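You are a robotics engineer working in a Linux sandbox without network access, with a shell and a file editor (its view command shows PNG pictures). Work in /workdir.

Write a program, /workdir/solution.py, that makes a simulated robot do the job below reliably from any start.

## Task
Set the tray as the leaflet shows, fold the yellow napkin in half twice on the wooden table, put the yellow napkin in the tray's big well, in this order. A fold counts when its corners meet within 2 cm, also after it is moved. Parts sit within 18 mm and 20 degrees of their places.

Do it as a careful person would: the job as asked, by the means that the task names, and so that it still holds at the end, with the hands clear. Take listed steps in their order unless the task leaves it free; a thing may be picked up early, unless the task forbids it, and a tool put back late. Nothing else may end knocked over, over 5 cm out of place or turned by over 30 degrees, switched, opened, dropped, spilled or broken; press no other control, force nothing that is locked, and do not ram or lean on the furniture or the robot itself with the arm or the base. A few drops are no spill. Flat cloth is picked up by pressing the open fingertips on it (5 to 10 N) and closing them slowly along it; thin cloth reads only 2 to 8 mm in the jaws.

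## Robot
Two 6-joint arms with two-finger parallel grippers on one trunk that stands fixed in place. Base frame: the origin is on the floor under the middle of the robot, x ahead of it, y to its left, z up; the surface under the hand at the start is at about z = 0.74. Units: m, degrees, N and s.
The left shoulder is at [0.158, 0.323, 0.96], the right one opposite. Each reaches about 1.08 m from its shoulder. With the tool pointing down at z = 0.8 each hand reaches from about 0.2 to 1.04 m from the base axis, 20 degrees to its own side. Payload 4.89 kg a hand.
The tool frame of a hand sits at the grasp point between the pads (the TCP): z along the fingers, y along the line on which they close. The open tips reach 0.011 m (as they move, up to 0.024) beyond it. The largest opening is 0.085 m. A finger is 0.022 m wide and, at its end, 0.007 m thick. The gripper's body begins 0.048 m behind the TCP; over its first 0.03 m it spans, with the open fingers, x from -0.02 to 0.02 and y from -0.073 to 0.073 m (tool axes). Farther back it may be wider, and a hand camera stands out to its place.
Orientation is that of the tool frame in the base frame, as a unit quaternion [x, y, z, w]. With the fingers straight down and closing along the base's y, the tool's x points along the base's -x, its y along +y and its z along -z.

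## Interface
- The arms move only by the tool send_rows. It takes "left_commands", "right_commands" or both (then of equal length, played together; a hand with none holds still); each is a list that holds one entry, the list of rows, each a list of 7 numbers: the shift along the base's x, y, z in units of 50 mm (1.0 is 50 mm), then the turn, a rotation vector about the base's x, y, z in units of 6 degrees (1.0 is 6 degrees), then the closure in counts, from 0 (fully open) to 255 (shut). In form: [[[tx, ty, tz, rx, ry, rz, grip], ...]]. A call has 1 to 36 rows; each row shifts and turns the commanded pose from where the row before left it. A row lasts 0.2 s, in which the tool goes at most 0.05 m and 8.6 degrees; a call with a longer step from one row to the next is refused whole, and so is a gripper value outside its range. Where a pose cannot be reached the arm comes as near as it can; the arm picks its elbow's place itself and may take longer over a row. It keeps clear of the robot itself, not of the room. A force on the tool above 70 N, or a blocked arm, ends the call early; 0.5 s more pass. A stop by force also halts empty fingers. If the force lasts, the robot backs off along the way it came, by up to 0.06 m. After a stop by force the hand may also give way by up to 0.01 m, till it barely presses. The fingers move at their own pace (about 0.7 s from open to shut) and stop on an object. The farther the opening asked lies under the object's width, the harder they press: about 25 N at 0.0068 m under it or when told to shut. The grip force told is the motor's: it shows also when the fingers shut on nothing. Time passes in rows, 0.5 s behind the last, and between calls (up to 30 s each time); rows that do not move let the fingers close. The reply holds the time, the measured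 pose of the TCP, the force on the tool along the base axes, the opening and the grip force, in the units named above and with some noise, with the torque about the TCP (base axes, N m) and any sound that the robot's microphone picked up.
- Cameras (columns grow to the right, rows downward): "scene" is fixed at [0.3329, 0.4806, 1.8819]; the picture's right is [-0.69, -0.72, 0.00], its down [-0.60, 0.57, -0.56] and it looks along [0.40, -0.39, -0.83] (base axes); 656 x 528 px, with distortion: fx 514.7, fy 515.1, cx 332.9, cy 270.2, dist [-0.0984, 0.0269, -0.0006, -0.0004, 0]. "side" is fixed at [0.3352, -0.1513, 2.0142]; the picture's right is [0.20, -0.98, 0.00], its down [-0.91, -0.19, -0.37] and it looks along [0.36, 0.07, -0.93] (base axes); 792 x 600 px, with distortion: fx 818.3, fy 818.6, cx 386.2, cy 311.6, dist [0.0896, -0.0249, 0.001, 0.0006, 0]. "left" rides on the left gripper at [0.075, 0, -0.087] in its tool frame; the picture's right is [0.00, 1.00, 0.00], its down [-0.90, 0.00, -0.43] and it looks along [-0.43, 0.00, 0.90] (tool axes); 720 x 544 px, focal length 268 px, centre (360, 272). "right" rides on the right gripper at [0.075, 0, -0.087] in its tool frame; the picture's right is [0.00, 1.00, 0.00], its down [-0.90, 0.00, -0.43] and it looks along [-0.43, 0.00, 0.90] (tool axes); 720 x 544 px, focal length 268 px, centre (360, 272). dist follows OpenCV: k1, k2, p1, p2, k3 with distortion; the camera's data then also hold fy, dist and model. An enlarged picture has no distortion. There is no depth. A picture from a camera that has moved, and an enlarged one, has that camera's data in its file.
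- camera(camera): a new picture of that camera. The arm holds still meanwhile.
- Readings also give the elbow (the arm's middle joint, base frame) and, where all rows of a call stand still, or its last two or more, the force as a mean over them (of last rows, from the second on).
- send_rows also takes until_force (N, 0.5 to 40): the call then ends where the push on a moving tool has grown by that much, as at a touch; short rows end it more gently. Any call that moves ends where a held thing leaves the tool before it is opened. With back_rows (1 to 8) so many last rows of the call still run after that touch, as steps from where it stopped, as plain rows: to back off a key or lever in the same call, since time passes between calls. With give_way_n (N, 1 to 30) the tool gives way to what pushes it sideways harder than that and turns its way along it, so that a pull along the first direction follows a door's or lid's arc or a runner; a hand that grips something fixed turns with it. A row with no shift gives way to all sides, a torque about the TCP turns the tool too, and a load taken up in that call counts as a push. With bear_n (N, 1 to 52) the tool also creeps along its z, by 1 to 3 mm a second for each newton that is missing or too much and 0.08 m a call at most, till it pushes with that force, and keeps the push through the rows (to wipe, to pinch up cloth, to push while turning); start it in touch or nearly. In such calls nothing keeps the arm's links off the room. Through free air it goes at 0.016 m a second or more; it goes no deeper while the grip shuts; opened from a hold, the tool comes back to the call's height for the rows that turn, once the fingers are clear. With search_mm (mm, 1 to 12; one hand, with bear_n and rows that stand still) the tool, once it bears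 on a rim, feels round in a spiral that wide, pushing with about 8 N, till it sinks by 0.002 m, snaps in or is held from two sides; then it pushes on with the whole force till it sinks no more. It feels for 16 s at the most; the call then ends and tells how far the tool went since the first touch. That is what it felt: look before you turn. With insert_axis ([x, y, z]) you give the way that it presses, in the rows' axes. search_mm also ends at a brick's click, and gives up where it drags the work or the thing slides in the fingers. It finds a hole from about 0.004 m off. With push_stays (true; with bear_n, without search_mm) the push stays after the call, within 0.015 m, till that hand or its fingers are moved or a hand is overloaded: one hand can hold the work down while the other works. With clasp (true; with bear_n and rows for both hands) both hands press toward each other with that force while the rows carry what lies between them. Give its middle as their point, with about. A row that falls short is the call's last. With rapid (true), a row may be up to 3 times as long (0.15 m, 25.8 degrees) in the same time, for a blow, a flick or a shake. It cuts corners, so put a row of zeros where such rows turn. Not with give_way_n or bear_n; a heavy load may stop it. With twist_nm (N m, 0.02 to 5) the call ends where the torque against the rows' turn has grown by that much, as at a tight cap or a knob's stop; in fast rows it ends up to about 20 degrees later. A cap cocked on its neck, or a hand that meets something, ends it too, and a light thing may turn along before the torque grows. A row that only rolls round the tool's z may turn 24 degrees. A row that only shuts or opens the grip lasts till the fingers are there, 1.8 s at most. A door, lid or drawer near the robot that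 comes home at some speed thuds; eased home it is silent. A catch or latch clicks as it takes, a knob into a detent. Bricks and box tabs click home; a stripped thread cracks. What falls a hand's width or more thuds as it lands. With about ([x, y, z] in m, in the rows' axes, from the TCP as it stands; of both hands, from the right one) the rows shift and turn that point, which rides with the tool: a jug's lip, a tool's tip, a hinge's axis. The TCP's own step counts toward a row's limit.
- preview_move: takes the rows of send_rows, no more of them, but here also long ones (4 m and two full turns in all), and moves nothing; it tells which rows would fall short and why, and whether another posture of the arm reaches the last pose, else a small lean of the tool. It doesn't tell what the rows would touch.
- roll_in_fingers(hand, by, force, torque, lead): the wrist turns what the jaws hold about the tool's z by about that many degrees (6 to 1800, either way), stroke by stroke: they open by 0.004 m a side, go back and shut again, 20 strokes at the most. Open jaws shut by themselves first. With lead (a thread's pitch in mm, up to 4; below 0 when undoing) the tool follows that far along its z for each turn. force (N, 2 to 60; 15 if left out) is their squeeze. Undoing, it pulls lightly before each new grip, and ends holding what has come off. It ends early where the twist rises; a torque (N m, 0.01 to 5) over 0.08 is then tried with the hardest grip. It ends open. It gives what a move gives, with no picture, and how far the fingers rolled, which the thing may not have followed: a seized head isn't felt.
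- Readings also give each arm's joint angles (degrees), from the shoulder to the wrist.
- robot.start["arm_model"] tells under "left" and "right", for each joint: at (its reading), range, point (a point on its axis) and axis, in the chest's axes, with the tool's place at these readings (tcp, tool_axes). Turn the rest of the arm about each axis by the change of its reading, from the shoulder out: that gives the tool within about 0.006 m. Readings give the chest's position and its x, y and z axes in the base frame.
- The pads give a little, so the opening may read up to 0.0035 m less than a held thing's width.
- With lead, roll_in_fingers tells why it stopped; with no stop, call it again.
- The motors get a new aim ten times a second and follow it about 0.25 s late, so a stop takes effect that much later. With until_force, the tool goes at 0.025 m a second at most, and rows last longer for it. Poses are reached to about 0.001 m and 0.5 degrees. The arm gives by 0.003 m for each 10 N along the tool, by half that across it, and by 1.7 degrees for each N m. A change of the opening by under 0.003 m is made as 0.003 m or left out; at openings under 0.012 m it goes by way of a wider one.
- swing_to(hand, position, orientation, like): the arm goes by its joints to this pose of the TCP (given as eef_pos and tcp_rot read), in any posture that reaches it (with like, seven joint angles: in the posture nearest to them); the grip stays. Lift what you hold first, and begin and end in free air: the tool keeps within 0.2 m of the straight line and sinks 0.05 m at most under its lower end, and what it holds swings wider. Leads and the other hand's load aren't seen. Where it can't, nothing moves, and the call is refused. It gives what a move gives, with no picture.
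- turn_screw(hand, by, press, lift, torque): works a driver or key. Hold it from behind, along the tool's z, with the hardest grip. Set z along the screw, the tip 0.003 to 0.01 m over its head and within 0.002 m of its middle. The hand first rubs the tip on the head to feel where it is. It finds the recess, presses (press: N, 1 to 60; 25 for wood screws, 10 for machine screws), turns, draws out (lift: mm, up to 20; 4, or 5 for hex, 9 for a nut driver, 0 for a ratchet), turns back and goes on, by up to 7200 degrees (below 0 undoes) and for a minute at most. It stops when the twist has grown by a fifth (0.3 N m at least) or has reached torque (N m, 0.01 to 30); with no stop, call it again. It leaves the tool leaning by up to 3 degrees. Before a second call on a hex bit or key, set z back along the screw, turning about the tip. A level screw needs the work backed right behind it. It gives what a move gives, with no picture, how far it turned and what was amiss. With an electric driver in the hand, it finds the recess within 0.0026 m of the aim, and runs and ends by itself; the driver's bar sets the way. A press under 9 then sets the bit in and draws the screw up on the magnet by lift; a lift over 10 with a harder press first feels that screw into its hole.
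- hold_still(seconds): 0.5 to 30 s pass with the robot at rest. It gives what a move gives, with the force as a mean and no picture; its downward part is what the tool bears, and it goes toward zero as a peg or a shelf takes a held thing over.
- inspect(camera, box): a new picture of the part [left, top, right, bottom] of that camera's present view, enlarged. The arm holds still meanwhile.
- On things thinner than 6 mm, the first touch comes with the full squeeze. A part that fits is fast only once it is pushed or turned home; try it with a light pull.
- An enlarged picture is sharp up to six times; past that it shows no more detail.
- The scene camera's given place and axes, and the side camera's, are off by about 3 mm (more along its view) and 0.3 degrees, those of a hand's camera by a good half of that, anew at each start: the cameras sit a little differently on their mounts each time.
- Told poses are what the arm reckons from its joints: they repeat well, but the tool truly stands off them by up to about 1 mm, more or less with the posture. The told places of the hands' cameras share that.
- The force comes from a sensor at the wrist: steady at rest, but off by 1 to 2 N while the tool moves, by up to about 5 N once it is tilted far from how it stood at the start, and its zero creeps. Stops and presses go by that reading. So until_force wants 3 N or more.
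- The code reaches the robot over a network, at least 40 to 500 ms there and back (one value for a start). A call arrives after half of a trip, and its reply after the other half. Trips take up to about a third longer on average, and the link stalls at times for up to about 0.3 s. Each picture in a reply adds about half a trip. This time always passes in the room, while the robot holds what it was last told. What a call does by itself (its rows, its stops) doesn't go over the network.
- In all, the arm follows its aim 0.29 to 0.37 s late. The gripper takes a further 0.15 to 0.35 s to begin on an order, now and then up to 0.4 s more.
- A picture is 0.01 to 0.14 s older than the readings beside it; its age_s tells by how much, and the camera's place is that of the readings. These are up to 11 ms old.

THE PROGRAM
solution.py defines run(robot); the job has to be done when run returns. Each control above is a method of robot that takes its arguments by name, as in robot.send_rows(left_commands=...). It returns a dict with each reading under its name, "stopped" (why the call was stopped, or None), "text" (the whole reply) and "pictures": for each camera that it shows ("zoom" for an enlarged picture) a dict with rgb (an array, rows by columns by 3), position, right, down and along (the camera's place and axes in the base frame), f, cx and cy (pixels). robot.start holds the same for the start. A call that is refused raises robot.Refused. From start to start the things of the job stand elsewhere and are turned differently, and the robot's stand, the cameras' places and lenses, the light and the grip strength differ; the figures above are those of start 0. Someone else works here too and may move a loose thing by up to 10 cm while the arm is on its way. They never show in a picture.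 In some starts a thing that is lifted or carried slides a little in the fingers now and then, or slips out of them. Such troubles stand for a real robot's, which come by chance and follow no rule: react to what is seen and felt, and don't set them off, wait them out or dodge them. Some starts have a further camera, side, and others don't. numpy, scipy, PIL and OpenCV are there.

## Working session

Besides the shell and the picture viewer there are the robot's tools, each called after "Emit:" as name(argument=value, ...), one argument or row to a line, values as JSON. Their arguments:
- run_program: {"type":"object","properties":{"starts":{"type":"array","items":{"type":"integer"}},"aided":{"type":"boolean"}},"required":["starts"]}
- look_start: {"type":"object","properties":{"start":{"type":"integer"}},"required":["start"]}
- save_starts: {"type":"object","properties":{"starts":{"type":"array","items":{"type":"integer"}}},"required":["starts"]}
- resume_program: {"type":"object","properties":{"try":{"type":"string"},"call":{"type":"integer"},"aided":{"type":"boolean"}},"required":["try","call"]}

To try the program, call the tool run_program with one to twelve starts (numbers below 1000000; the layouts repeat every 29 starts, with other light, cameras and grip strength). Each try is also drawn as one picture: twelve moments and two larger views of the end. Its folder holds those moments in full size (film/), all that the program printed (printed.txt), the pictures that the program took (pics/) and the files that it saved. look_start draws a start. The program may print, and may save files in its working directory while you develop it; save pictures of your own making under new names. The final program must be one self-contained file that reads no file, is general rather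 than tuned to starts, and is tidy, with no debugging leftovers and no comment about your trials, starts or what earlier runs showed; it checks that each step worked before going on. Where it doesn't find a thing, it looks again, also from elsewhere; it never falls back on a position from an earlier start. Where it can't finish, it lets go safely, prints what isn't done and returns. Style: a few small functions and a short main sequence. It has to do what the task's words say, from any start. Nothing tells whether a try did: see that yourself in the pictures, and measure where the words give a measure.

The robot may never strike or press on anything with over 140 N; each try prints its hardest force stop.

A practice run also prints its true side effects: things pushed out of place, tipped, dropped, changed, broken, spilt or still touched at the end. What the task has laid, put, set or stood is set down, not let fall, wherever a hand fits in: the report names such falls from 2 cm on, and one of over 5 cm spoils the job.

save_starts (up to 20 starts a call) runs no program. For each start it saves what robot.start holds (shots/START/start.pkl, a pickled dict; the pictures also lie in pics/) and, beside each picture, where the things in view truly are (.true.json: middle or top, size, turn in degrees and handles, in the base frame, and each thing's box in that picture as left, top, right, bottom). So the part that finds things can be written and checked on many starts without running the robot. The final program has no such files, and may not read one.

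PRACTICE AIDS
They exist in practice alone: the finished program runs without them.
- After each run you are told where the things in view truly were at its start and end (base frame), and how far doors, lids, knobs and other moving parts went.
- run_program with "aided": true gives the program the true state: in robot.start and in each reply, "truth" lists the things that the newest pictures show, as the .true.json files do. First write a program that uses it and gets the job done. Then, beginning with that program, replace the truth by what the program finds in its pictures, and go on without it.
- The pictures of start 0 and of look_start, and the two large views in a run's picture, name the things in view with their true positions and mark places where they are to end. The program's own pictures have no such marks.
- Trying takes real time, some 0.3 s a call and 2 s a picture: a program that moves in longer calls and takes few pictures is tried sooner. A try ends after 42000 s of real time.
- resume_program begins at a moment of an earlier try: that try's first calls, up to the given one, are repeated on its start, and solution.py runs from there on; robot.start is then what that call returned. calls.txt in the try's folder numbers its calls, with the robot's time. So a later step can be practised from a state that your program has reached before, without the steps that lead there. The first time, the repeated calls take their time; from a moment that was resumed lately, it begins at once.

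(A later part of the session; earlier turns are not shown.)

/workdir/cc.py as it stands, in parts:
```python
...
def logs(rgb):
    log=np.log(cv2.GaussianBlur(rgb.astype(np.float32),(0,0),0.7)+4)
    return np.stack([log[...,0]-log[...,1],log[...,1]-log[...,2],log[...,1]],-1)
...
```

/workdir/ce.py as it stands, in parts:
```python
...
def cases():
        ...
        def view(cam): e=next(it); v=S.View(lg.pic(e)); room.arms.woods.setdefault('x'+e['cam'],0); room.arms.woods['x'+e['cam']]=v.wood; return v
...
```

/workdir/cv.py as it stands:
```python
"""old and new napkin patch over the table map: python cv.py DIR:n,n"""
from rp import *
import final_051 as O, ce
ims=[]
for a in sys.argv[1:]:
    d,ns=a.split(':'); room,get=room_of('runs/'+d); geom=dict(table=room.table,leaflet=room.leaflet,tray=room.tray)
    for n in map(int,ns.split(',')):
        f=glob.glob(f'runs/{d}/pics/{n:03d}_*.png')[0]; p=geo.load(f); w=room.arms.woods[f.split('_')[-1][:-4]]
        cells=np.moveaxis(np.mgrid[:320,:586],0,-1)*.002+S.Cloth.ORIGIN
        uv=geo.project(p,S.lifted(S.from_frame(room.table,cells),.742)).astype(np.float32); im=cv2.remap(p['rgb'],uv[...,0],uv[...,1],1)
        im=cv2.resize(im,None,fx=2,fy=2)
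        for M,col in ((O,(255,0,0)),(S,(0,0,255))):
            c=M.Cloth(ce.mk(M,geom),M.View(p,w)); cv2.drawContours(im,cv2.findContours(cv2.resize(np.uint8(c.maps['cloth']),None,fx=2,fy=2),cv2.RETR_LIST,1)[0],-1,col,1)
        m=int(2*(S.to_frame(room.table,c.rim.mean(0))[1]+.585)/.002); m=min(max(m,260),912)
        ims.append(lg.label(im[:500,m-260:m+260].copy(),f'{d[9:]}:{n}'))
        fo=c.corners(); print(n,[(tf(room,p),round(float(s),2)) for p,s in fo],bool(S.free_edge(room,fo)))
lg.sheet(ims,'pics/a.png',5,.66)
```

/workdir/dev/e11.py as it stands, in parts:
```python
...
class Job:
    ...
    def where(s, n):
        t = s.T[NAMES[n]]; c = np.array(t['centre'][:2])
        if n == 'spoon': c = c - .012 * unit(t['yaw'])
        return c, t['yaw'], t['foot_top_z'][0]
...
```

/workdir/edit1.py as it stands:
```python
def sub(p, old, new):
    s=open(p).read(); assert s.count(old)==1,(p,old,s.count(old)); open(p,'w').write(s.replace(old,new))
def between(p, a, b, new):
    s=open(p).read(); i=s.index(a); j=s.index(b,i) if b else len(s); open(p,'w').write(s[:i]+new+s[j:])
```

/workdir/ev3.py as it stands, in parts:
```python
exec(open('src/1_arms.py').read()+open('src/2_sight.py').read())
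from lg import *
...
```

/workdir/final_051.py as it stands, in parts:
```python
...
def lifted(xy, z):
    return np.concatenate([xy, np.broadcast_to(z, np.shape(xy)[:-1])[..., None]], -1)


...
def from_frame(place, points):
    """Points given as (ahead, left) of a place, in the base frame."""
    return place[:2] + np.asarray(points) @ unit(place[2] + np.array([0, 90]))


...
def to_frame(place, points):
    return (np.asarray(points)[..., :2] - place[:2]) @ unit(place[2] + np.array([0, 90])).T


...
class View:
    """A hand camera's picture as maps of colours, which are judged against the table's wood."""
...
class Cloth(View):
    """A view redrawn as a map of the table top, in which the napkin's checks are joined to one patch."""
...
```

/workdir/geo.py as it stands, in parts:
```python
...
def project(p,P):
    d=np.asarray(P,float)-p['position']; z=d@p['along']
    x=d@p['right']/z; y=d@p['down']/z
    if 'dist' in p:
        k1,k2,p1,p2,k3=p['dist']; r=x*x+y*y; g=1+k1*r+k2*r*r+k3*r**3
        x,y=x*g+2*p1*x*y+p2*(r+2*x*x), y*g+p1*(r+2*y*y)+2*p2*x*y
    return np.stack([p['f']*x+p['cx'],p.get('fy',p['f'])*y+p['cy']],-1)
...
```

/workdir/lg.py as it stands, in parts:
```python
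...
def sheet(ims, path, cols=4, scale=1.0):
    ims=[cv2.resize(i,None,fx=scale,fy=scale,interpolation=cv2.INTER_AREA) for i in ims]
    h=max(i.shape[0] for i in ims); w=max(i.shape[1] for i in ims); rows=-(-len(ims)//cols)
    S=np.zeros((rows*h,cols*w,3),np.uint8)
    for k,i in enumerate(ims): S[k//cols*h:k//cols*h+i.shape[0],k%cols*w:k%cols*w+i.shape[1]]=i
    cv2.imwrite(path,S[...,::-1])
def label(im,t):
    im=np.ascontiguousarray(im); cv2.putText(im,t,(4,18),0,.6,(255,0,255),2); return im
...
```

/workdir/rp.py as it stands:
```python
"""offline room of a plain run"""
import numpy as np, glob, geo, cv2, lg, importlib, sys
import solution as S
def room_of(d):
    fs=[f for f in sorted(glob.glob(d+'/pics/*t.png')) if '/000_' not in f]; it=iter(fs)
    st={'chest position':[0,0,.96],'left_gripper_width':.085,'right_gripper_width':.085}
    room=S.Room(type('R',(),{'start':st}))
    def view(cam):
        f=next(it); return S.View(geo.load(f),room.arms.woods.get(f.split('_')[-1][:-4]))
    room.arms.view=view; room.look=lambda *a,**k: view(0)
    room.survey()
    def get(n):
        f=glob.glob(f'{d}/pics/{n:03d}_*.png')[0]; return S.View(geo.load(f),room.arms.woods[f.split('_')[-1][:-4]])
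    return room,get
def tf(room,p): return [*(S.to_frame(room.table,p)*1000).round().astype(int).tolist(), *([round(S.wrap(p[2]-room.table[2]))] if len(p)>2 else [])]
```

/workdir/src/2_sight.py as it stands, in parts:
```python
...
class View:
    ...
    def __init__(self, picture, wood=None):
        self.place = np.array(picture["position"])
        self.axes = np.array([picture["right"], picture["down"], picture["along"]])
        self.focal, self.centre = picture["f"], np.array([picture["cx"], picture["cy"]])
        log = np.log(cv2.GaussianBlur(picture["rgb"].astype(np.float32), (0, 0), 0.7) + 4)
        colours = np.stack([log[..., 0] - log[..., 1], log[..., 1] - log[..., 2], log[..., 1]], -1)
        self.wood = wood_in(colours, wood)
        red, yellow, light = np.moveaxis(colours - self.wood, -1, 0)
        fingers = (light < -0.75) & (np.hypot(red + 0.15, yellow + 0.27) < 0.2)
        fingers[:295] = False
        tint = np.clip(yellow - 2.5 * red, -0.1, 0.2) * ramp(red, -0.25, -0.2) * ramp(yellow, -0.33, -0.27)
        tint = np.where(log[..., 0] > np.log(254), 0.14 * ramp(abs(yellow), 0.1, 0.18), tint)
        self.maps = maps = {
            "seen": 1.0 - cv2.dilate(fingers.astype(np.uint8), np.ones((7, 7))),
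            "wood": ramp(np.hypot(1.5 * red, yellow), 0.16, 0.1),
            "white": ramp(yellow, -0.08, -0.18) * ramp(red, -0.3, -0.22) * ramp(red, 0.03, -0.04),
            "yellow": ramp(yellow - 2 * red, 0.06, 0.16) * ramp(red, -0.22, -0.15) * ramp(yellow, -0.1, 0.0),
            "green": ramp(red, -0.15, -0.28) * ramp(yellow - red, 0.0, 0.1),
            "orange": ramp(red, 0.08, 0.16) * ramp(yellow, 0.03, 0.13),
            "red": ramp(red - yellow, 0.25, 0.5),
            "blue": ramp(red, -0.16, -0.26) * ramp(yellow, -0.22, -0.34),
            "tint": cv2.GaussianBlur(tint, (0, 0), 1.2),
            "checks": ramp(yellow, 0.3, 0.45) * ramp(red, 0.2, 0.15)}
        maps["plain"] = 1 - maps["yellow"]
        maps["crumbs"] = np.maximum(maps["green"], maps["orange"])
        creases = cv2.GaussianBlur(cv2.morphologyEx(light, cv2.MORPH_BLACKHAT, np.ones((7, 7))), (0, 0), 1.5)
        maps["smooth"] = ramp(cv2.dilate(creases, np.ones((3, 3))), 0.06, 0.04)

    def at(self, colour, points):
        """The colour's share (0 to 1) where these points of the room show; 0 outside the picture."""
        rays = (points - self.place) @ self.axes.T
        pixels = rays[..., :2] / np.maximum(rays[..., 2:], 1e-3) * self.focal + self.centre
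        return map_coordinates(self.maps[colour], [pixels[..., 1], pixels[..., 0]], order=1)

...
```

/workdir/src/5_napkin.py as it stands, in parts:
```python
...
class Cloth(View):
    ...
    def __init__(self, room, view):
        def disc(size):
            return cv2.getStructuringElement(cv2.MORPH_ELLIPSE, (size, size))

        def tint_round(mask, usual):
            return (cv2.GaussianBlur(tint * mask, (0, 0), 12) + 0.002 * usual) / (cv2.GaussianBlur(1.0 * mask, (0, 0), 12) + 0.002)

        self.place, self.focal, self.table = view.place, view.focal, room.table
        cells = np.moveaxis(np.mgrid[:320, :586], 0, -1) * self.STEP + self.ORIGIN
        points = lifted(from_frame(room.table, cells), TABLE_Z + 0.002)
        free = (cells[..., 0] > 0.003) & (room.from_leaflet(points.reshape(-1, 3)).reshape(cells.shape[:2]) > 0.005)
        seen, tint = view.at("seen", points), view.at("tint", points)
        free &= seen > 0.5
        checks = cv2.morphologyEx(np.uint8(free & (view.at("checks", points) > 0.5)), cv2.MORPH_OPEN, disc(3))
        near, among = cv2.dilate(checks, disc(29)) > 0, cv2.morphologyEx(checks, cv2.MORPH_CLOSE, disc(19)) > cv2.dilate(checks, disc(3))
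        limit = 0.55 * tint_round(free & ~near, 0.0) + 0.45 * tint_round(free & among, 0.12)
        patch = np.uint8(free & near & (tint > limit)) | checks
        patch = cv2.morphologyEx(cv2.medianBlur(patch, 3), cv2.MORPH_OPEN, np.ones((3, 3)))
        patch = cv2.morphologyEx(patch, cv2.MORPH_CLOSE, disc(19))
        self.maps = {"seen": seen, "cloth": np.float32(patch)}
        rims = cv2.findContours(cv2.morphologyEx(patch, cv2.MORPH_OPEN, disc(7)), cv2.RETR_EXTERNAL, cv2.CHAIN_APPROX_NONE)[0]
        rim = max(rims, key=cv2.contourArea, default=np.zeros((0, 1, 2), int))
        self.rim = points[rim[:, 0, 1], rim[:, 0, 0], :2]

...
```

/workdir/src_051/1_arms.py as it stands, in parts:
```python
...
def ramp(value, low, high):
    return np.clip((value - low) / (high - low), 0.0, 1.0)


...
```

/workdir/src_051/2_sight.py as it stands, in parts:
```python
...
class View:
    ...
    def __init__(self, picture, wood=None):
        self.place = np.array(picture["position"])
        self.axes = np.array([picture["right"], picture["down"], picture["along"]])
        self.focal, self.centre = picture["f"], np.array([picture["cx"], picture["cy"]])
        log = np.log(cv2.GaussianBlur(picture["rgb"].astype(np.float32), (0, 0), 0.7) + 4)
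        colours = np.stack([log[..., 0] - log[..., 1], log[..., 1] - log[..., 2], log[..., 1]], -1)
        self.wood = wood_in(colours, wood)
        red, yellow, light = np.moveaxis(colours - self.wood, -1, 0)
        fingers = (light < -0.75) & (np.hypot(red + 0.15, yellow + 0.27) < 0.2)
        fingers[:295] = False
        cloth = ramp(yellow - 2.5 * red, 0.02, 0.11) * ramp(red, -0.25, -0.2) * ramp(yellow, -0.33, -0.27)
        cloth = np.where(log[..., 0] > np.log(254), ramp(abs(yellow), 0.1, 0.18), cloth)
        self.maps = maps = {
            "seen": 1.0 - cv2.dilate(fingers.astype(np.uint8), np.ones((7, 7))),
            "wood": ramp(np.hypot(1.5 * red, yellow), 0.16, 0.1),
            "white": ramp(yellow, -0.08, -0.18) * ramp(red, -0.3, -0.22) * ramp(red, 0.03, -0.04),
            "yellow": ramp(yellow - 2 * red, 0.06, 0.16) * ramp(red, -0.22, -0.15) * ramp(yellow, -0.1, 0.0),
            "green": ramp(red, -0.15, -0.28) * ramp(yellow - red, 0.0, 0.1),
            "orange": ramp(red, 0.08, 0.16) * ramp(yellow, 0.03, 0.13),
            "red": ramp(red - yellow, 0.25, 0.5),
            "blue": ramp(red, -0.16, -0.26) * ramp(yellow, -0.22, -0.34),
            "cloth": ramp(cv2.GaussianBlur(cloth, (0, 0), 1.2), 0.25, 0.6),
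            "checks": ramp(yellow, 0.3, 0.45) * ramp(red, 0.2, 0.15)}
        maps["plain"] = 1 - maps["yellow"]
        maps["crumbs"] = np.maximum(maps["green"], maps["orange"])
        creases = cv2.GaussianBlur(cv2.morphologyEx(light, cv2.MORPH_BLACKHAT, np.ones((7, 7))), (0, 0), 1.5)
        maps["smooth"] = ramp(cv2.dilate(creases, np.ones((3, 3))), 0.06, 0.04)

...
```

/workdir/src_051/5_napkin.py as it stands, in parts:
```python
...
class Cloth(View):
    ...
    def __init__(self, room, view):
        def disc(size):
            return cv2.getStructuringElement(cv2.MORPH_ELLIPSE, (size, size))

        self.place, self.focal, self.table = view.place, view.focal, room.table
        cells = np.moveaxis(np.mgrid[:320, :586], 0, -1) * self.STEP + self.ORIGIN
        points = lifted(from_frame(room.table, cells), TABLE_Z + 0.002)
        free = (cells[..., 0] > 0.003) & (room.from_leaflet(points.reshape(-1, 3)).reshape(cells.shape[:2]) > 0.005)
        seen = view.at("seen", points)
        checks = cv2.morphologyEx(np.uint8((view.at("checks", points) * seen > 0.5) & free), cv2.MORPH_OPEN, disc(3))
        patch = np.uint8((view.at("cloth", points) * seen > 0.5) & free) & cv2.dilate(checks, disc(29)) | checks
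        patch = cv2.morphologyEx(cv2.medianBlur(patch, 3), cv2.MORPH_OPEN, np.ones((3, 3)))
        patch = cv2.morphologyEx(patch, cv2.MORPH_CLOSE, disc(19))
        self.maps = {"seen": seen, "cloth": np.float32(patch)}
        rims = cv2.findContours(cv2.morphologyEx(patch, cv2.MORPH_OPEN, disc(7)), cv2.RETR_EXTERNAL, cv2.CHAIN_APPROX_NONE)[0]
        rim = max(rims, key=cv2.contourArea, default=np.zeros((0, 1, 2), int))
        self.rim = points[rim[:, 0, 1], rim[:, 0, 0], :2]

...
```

View /workdir/pics/a.png

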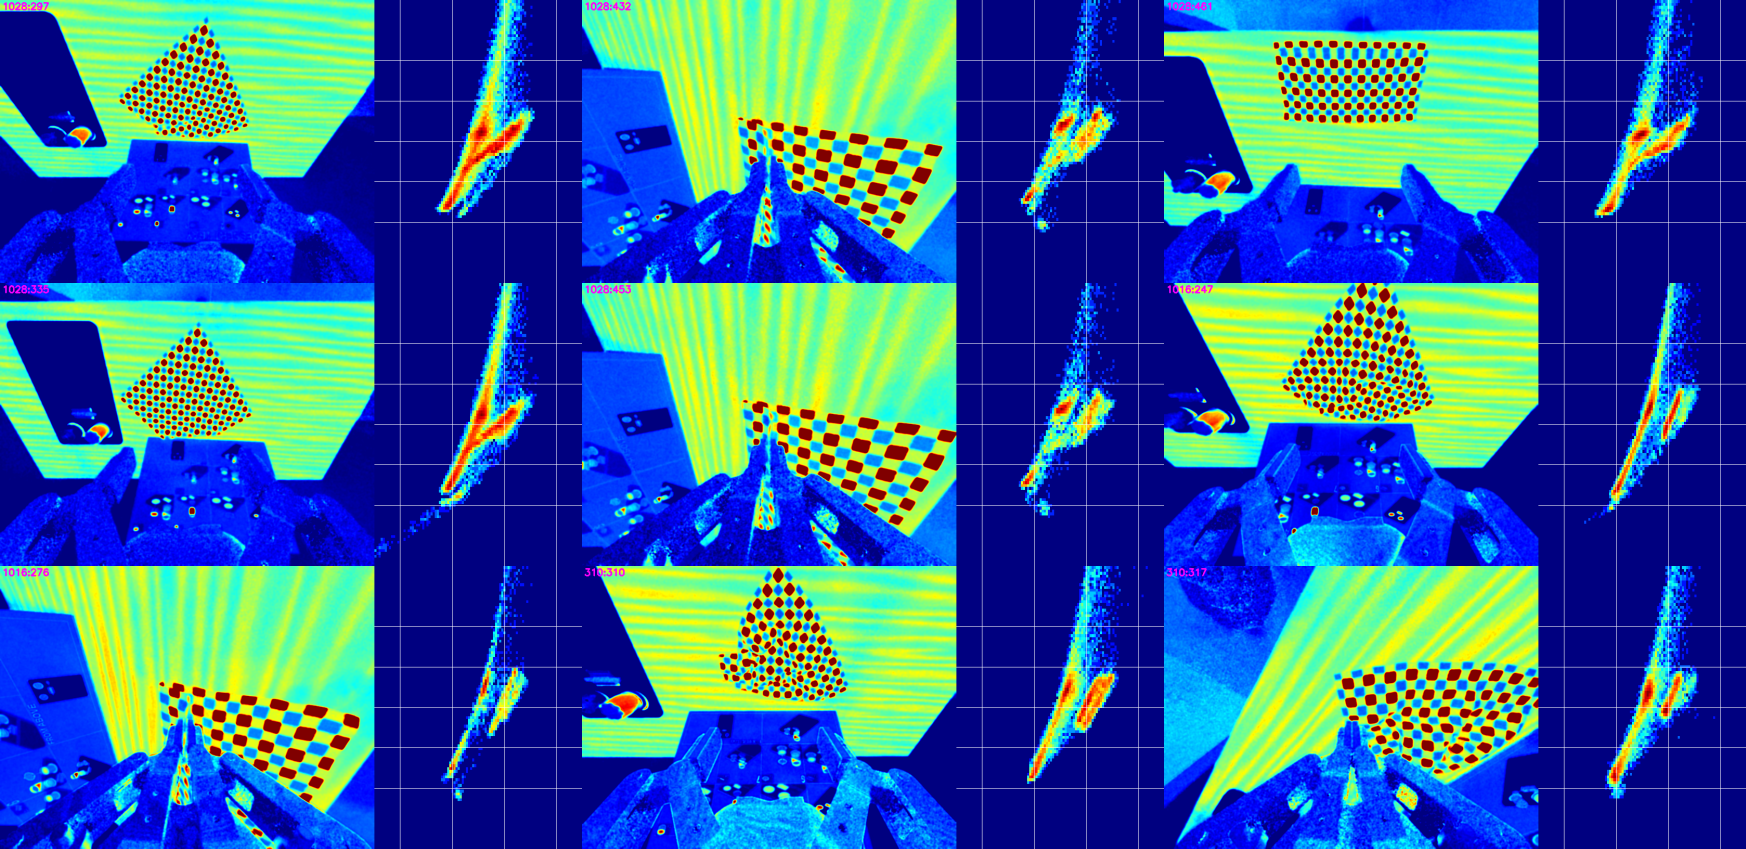

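```bash
cd /workdir && cp src/2_sight.py /tmp/2_local.py && cp src/5_napkin.py /tmp/5_local.py && cp src_051/2_sight.py src_051/5_napkin.py src/ && python - <<'E'
from edit1 import *
sub('src/2_sight.py','''        cloth = np.where(log[..., 0] > np.log(254)''','''        cloth *= ramp(abs(cv2.GaussianBlur(yellow, (0, 0), 1) + 0.045), 0.035, 0.055)
        cloth = np.where(log[..., 0] > np.log(254)''')
E
./mk.sh final; python ce.py & python cv.py 053_start1028:261,284,297,310,323,335,361,370,431,432,437,443,448,453,461; wait
```

```text
261 [([188, -41, 30], 0.99), ([340, 322, -157], 0.84), ([52, 211, -55], 0.75)] False
284 [([232, -176, 46], 0.96), ([32, 69, -53], 0.97), ([303, 241, -155], 0.97)] True
297 [([238, -125, 41], 0.98), ([53, 130, -56], 0.98), ([329, 295, -155], 0.99), ([371, -20, 98], 0.76)] True
310 [([207, -149, 31], 1.0), ([46, 122, -58], 0.97), ([322, 277, -153], 0.94), ([384, -39, 119], 0.64)] True
323 [([225, -175, 36], 0.98), ([308, 257, -150], 0.89), ([43, 84, -56], 0.96), ([383, -64, 87], 0.61)] True
335 [([239, -192, 38], 0.96), ([43, 55, -53], 0.98), ([296, 246, -146], 0.94)] True
361 [([334, -217, 88], 1.0), ([10, -164, -16], 1.0), ([108, 143, -111], 0.89), ([377, -30, 159], 0.65)] True
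370 [([334, -218, 89], 0.96), ([10, -164, -14], 0.99), ([105, 141, -108], 0.92)] True
431 [([26, 138, -1], 1.0), ([29, 259, -91], 1.0), ([210, 255, 174], 0.91), ([204, 202, 85], 0.65)] False
432 [([24, -56, 2], 0.97), ([236, -53, 90], 0.81), ([18, 75, -84], 0.99), ([233, 31, -178], 0.82)] False
437 [([19, -55, 2], 1.0), ([233, -53, 92], 0.88), ([227, 17, -174], 0.77), ([17, 76, -91], 1.0)] False
443 [([20, -58, 4], 0.99), ([234, -55, 91], 0.96), ([222, 24, -164], 0.79), ([16, 77, -90], 1.0)] False
448 [([19, -56, 1], 1.0), ([233, -55, 90], 0.84), ([224, 17, -168], 0.78), ([16, 75, -89], 1.0)] False
453 [([16, -56, 0], 1.0), ([233, -53, 94], 0.89), ([16, 78, -90], 1.0), ([225, 15, -173], 0.76)] False
461 [([18, -55, 0], 1.0), ([177, -62, 84], 0.9), ([179, 260, -177], 0.85), ([19, 261, -90], 0.97)] True
208
1 041_start2 195 look<look_at_napkin<g< [0.93 2.53 0.77 5.12]
15 041_start19 142 look<look_at_napkin<g< [0.96 1.26 0.71 4.82]
23 041_start19 186 look<look_at_napkin<g< [ 0.96  1.13  0.66 14.89]
23 041_start19 186 look<look_at_napkin<g< [ 0.96  2.04  0.66 16.13]
29 041_start19 244 look<look_at_napkin<g< [ 0.92  7.47  0.74 10.37]
29 041_start19 244 look<look_at_napkin<g< [ 0.92  7.47  0.74 10.37]
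37 041_start17 246 look<look_at_napkin<g< [0.94 6.11 0.76 7.68]
37 041_start17 246 look<look_at_napkin<g< [0.93 3.62 0.75 4.95]
59 041_start14 169 look<look_at_napkin<g< [ 0.88  6.46  0.86 10.88]
73 041_start13 185 look<look_at_napkin<g< [0.96 3.69 0.86 8.63]
113 037_start10 212 look<look_at_napkin<g< [0.9  2.33 0.75 6.93]
169 032_start3 192 look<look_at_napkin<g< [0.88 7.12 0.71 7.89]
195 032_start0 203 look<look_at_napkin<g< [0.99 1.08 0.83 2.04]
201 032_start0 237 look<look_at_napkin<g< [1.   1.26 0.83 1.13]
201 032_start0 237 look<look_at_napkin<g< [0.99 0.57 0.82 0.89]
324
old score 0.946 >.8 0.954 err [ 4.   9.5 11.4]
new score 0.919 >.8 0.91 err [ 4.4  9.6 11.3]
```

View /workdir/pics/a.png

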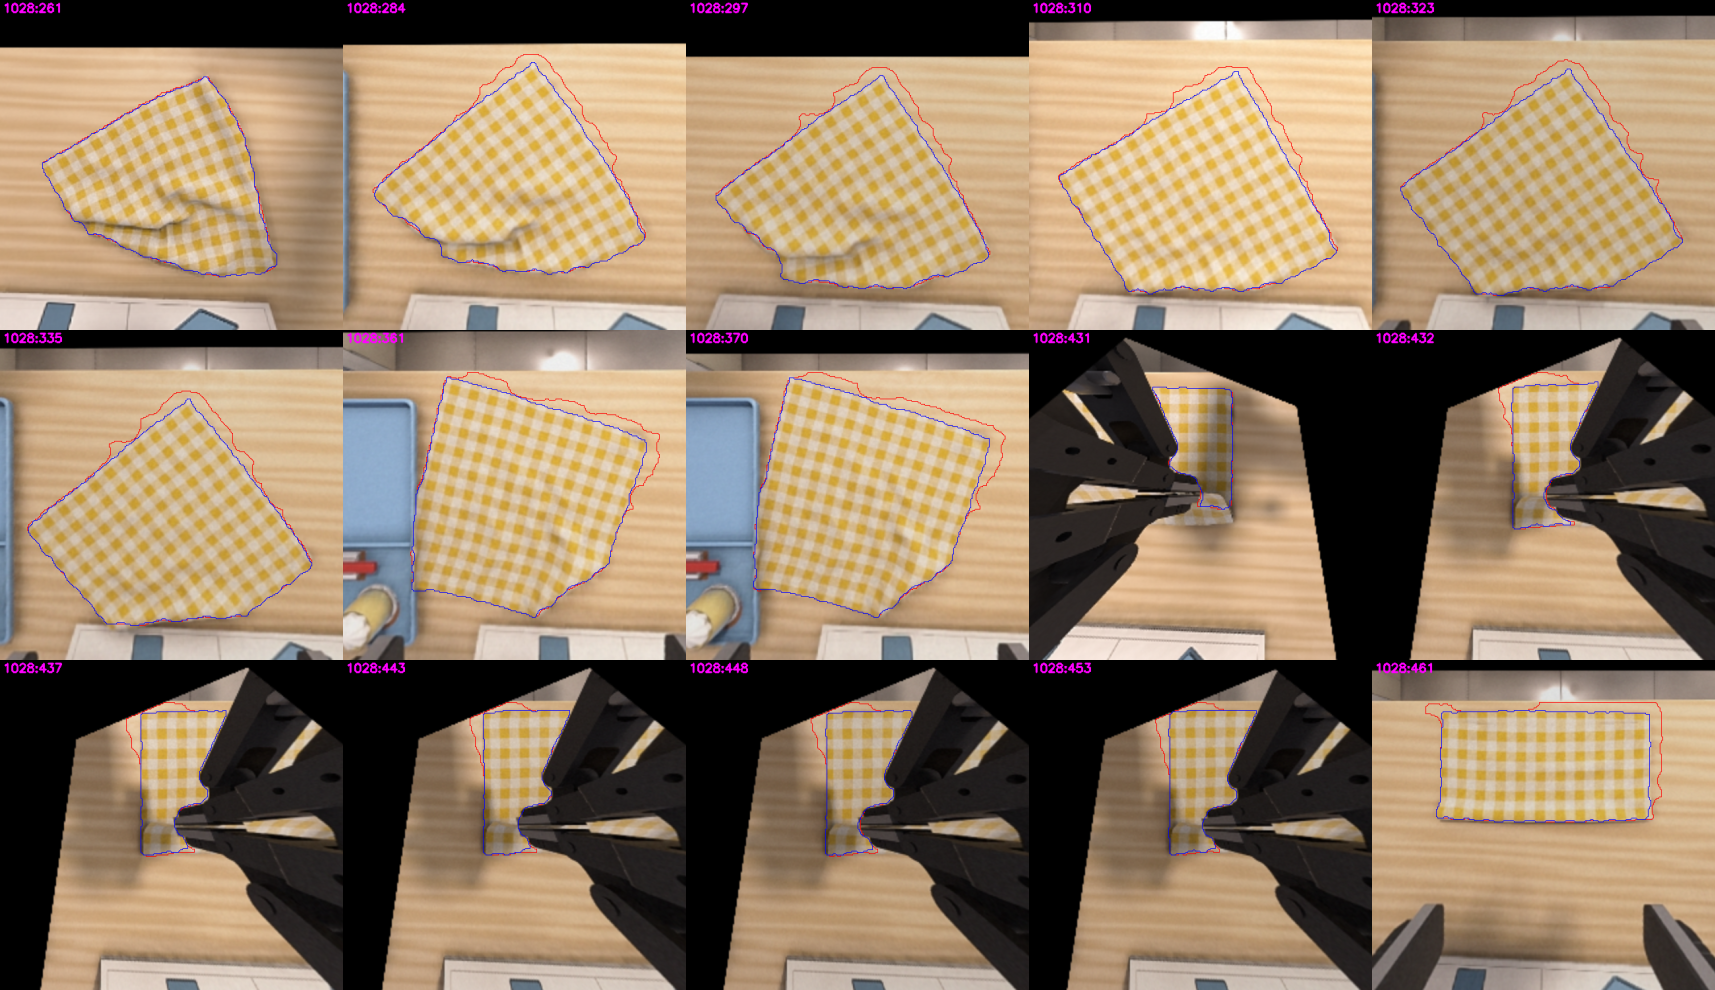

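```bash
cd /workdir && cat > cv2_.py <<'E'
from rp import *
import final_051 as O, ce
from cc import logs
K=ce.cases(); ims=[]
jet=lambda D,a,b: cv2.applyColorMap(np.uint8(np.clip((D-a)/(b-a),0,1)*255),cv2.COLORMAP_JET)[...,::-1]
for i in map(int,sys.argv[1].split(',')):
    r,e,geom,w,C=K[i]; p=lg.pic(e)
    cells=np.moveaxis(np.mgrid[:320,:586],0,-1)*.002+S.Cloth.ORIGIN
    uv=geo.project(p,S.lifted(S.from_frame(geom['table'],cells),.742)).astype(np.float32); im=cv2.resize(cv2.remap(p['rgb'],uv[...,0],uv[...,1],1),None,fx=2,fy=2)
    Y=cv2.resize(cv2.remap(jet((logs(p['rgb'])-S.View(p,w).wood)[...,1],-.3,.3),uv[...,0],uv[...,1],1),None,fx=2,fy=2)
    for M,col in ((O,(255,0,0)),(S,(0,0,255))):
        c=M.Cloth(ce.mk(M,geom),M.View(p,w)); cv2.drawContours(im,cv2.findContours(cv2.resize(np.uint8(c.maps['cloth']),None,fx=2,fy=2),cv2.RETR_LIST,1)[0],-1,col,1)
    m=int(2*(S.to_frame(geom['table'],c.rim.mean(0))[1]+.585)/.002); m=min(max(m,220),952)
    ims+=[lg.label(im[:440,m-220:m+220].copy(),f'{i}'),Y[:440,m-220:m+220]]
lg.sheet(ims,'pics/a.png',6,.66)
E
python cv2_.py 1,15,23,37,113,195
```

```text
(no output)
```

View /workdir/pics/a.png

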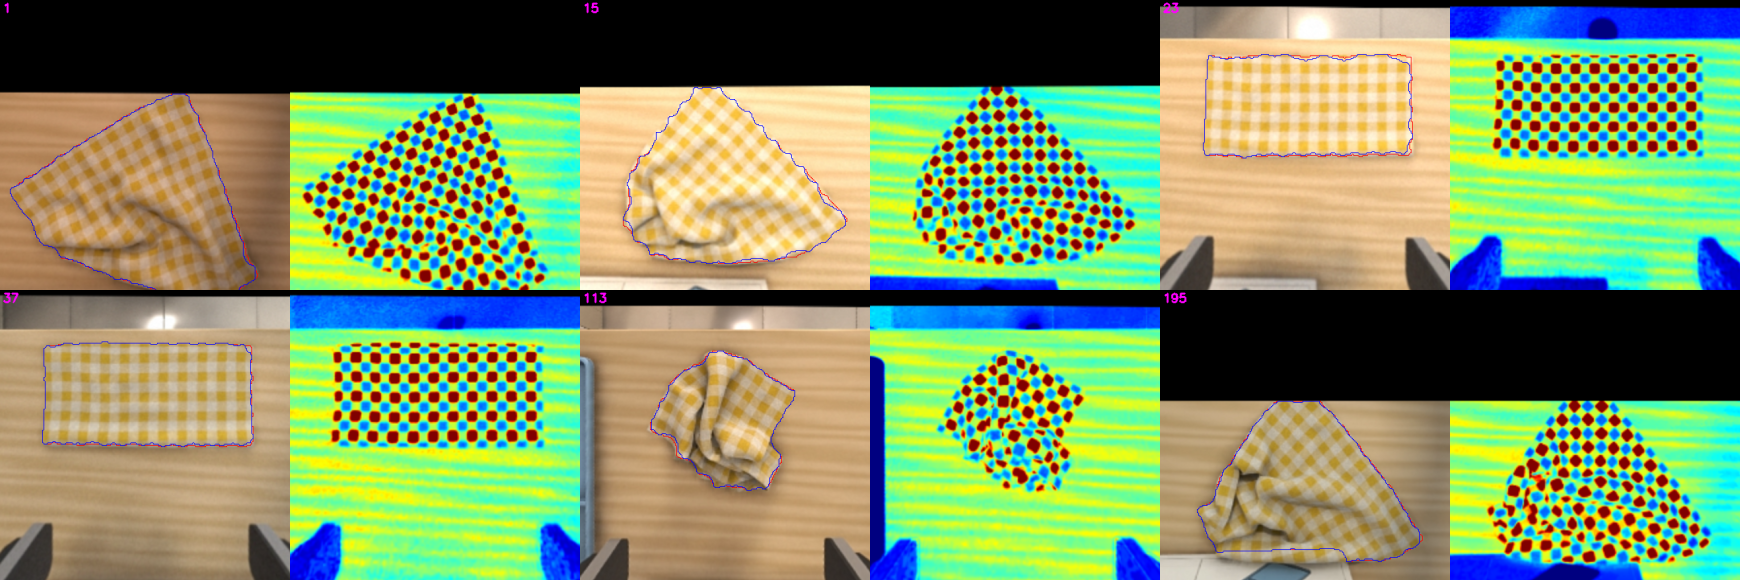

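```bash
cd /workdir && cp src_051/2_sight.py src/ && python - <<'E'
from edit1 import *
sub('src/2_sight.py','''            "checks": ramp(''','''            "pale": ramp(abs(cv2.GaussianBlur(yellow, (0, 0), 1) + 0.045), 0.055, 0.035),
            "checks": ramp(''')
between('src/5_napkin.py','''        seen = view.at("seen", points)
''','''        patch = cv2.morphologyEx(cv2.medianBlur''','''        seen = view.at("seen", points)
        checks, tinted, pale = (np.uint8((view.at(colour, points) * seen > 0.5) & free) for colour in ("checks", "cloth", "pale"))
        checks = cv2.morphologyEx(checks, cv2.MORPH_OPEN, disc(3))
        near = cv2.dilate(checks, disc(29))
        # Where bare wood is lit so that it looks like cloth, that pale tone does not count as cloth.
        alike = cv2.blur(np.float32(cv2.erode(tinted & pale, disc(3)) > near), (81, 81)) > 0.002
        patch = np.uint8(tinted > (pale & alike)) & near | checks
''')
E
./mk.sh final; python ce.py & python cv.py 053_start1028:261,284,297,310,323,335,361,370,431,432,437,443,448,453,461; wait
```

```text
261 [([185, -41, 27], 0.98), ([348, 315, -171], 0.74), ([51, 214, -61], 0.73)] False
284 [([229, -177, 43], 0.98), ([32, 69, -51], 0.95), ([302, 242, -154], 0.96), ([328, -71, 79], 0.61)] True
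297 [([235, -125, 37], 0.99), ([52, 129, -54], 0.97), ([325, 297, -152], 0.93), ([371, -20, 98], 0.76)] True
310 [([206, -150, 32], 1.0), ([320, 279, -150], 0.96), ([46, 123, -60], 0.99), ([380, -47, 87], 0.61)] True
323 [([223, -176, 34], 0.96), ([307, 259, -150], 0.95), ([43, 84, -57], 0.94), ([384, -63, 88], 0.61)] True
335 [([239, -194, 40], 0.97), ([42, 54, -51], 0.96), ([295, 246, -145], 0.95)] True
361 [([333, -218, 88], 1.0), ([108, 142, -110], 0.88), ([10, -164, -15], 0.98), ([378, -34, 129], 0.61)] True
370 [([334, -218, 89], 0.96), ([10, -165, -14], 1.0), ([105, 141, -108], 0.92)] True
431 [([26, 138, -1], 1.0), ([28, 259, -90], 1.0), ([209, 256, 176], 0.89), ([204, 202, 85], 0.64)] False
432 [([239, -53, 92], 0.95), ([21, 78, -92], 0.69), ([25, -79, 16], 0.83), ([234, 33, -176], 0.91)] False
437 [([235, -53, 90], 0.91), ([17, 76, -91], 1.0), ([229, 28, -175], 0.87), ([26, -80, 16], 0.89)] False
443 [([234, -55, 90], 0.96), ([16, 77, -90], 1.0), ([229, 26, -175], 0.84), ([24, -79, 15], 0.92)] False
448 [([26, -81, 17], 0.95), ([235, -55, 91], 0.9), ([16, 76, -90], 1.0), ([230, 22, -175], 0.82)] False
453 [([234, -53, 93], 0.98), ([16, 78, -91], 1.0), ([229, 20, -176], 0.84), ([26, -79, 15], 0.91)] False
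461 [([18, -55, 0], 1.0), ([176, -62, 84], 0.89), ([180, 259, -178], 0.84), ([19, 261, -91], 0.93)] True
208
165 032_start3 160 look<look_at_napkin<g< [1.   4.02 0.82 8.35]
322
old score 0.947 >.8 0.953 err [ 4.   9.3 11.1]
new score 0.947 >.8 0.957 err [ 4.   9.3 11.1]
```

View /workdir/pics/a.png

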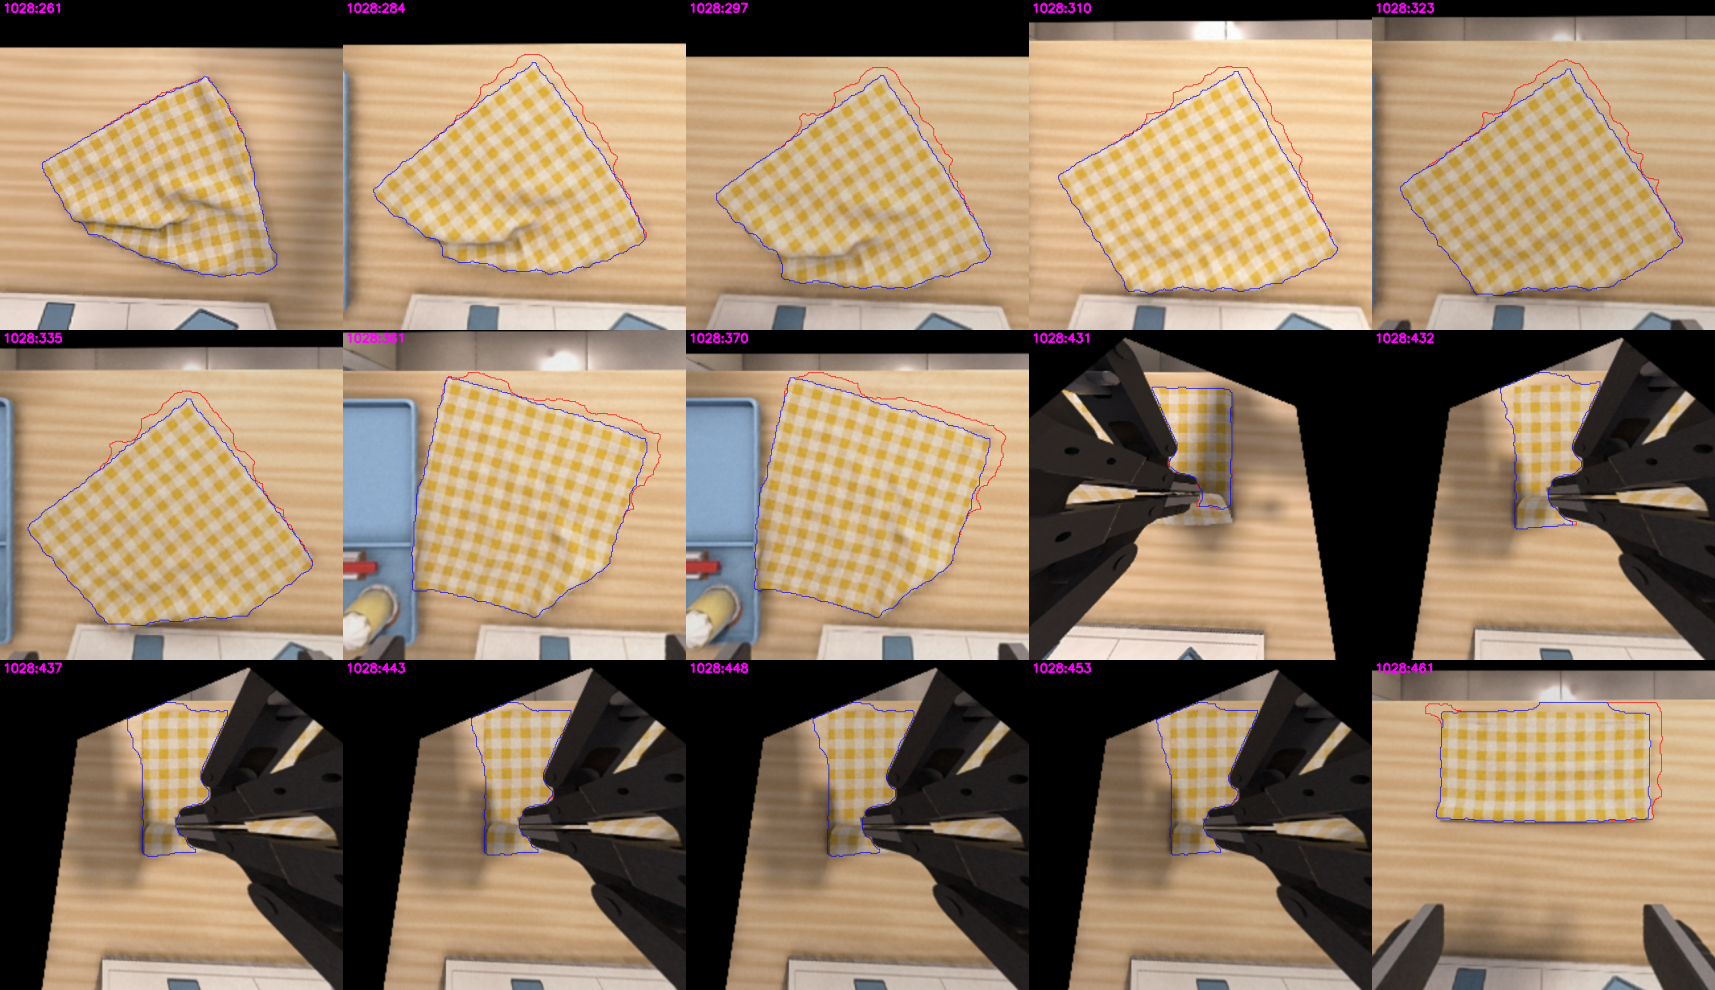

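```bash
cd /workdir && python - <<'E'
from edit1 import *
between('src/5_napkin.py','''        near = cv2.dilate(checks, disc(29))
''','''        patch = cv2.morphologyEx(cv2.medianBlur''','''        # A pale streak longer than a check is wood in a cool light; round it, that tone does not count as cloth.
        streaks = cv2.dilate(cv2.erode(tinted & pale, np.ones((2, 13))), np.ones((81, 81)))
        patch = np.uint8(tinted > (pale & streaks)) & cv2.dilate(checks, disc(29)) | checks
''')
E
./mk.sh final; python ce.py & python cv.py 053_start1028:261,284,297,310,323,335,361,370,431,432,437,443,448,453,461; wait
```

```text
261 [([185, -41, 27], 0.98), ([348, 315, -171], 0.74), ([51, 214, -61], 0.73)] False
284 [([229, -177, 43], 0.98), ([299, 243, -151], 0.93), ([32, 69, -51], 0.95), ([328, -71, 79], 0.61)] True
297 [([235, -125, 37], 0.99), ([52, 129, -54], 0.97), ([325, 297, -152], 0.93), ([371, -20, 98], 0.76)] True
310 [([206, -150, 32], 1.0), ([320, 279, -150], 0.96), ([46, 123, -60], 0.99), ([380, -47, 87], 0.61)] True
323 [([223, -176, 34], 0.96), ([305, 259, -148], 0.97), ([43, 84, -57], 0.94), ([384, -63, 88], 0.61)] True
335 [([42, 54, -51], 0.96), ([240, -194, 40], 0.96), ([296, 246, -146], 0.95)] True
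361 [([333, -218, 88], 1.0), ([108, 142, -110], 0.88), ([11, -165, -13], 1.0), ([378, -34, 129], 0.61)] True
370 [([334, -218, 89], 0.96), ([10, -165, -14], 0.99), ([105, 141, -108], 0.92)] True
431 [([26, 138, -1], 1.0), ([28, 259, -90], 1.0), ([210, 257, 177], 0.96), ([208, 206, 89], 0.74)] False
432 [([24, -56, 2], 0.96), ([240, -53, 92], 0.94), ([18, 75, -84], 1.0), ([232, 31, -172], 0.86)] False
437 [([19, -54, 1], 1.0), ([236, -52, 93], 0.92), ([16, 76, -89], 1.0), ([228, 21, -171], 0.88)] False
443 [([20, -58, 5], 0.96), ([234, -55, 90], 0.96), ([16, 77, -90], 1.0), ([229, 26, -175], 0.84)] False
448 [([19, -56, 1], 1.0), ([235, -55, 91], 0.9), ([16, 76, -90], 1.0), ([230, 22, -175], 0.82)] False
453 [([16, -56, 0], 1.0), ([234, -53, 93], 0.98), ([16, 78, -90], 1.0), ([229, 20, -176], 0.84)] False
461 [([18, -55, 0], 1.0), ([177, -62, 84], 0.9), ([180, 260, -178], 0.86), ([18, 261, -90], 0.97)] True
208
165 032_start3 160 look<look_at_napkin<g< [1.   4.02 0.82 8.35]
324
old score 0.946 >.8 0.954 err [ 4.   9.5 11.4]
new score 0.945 >.8 0.951 err [ 4.   9.3 11.1]
```

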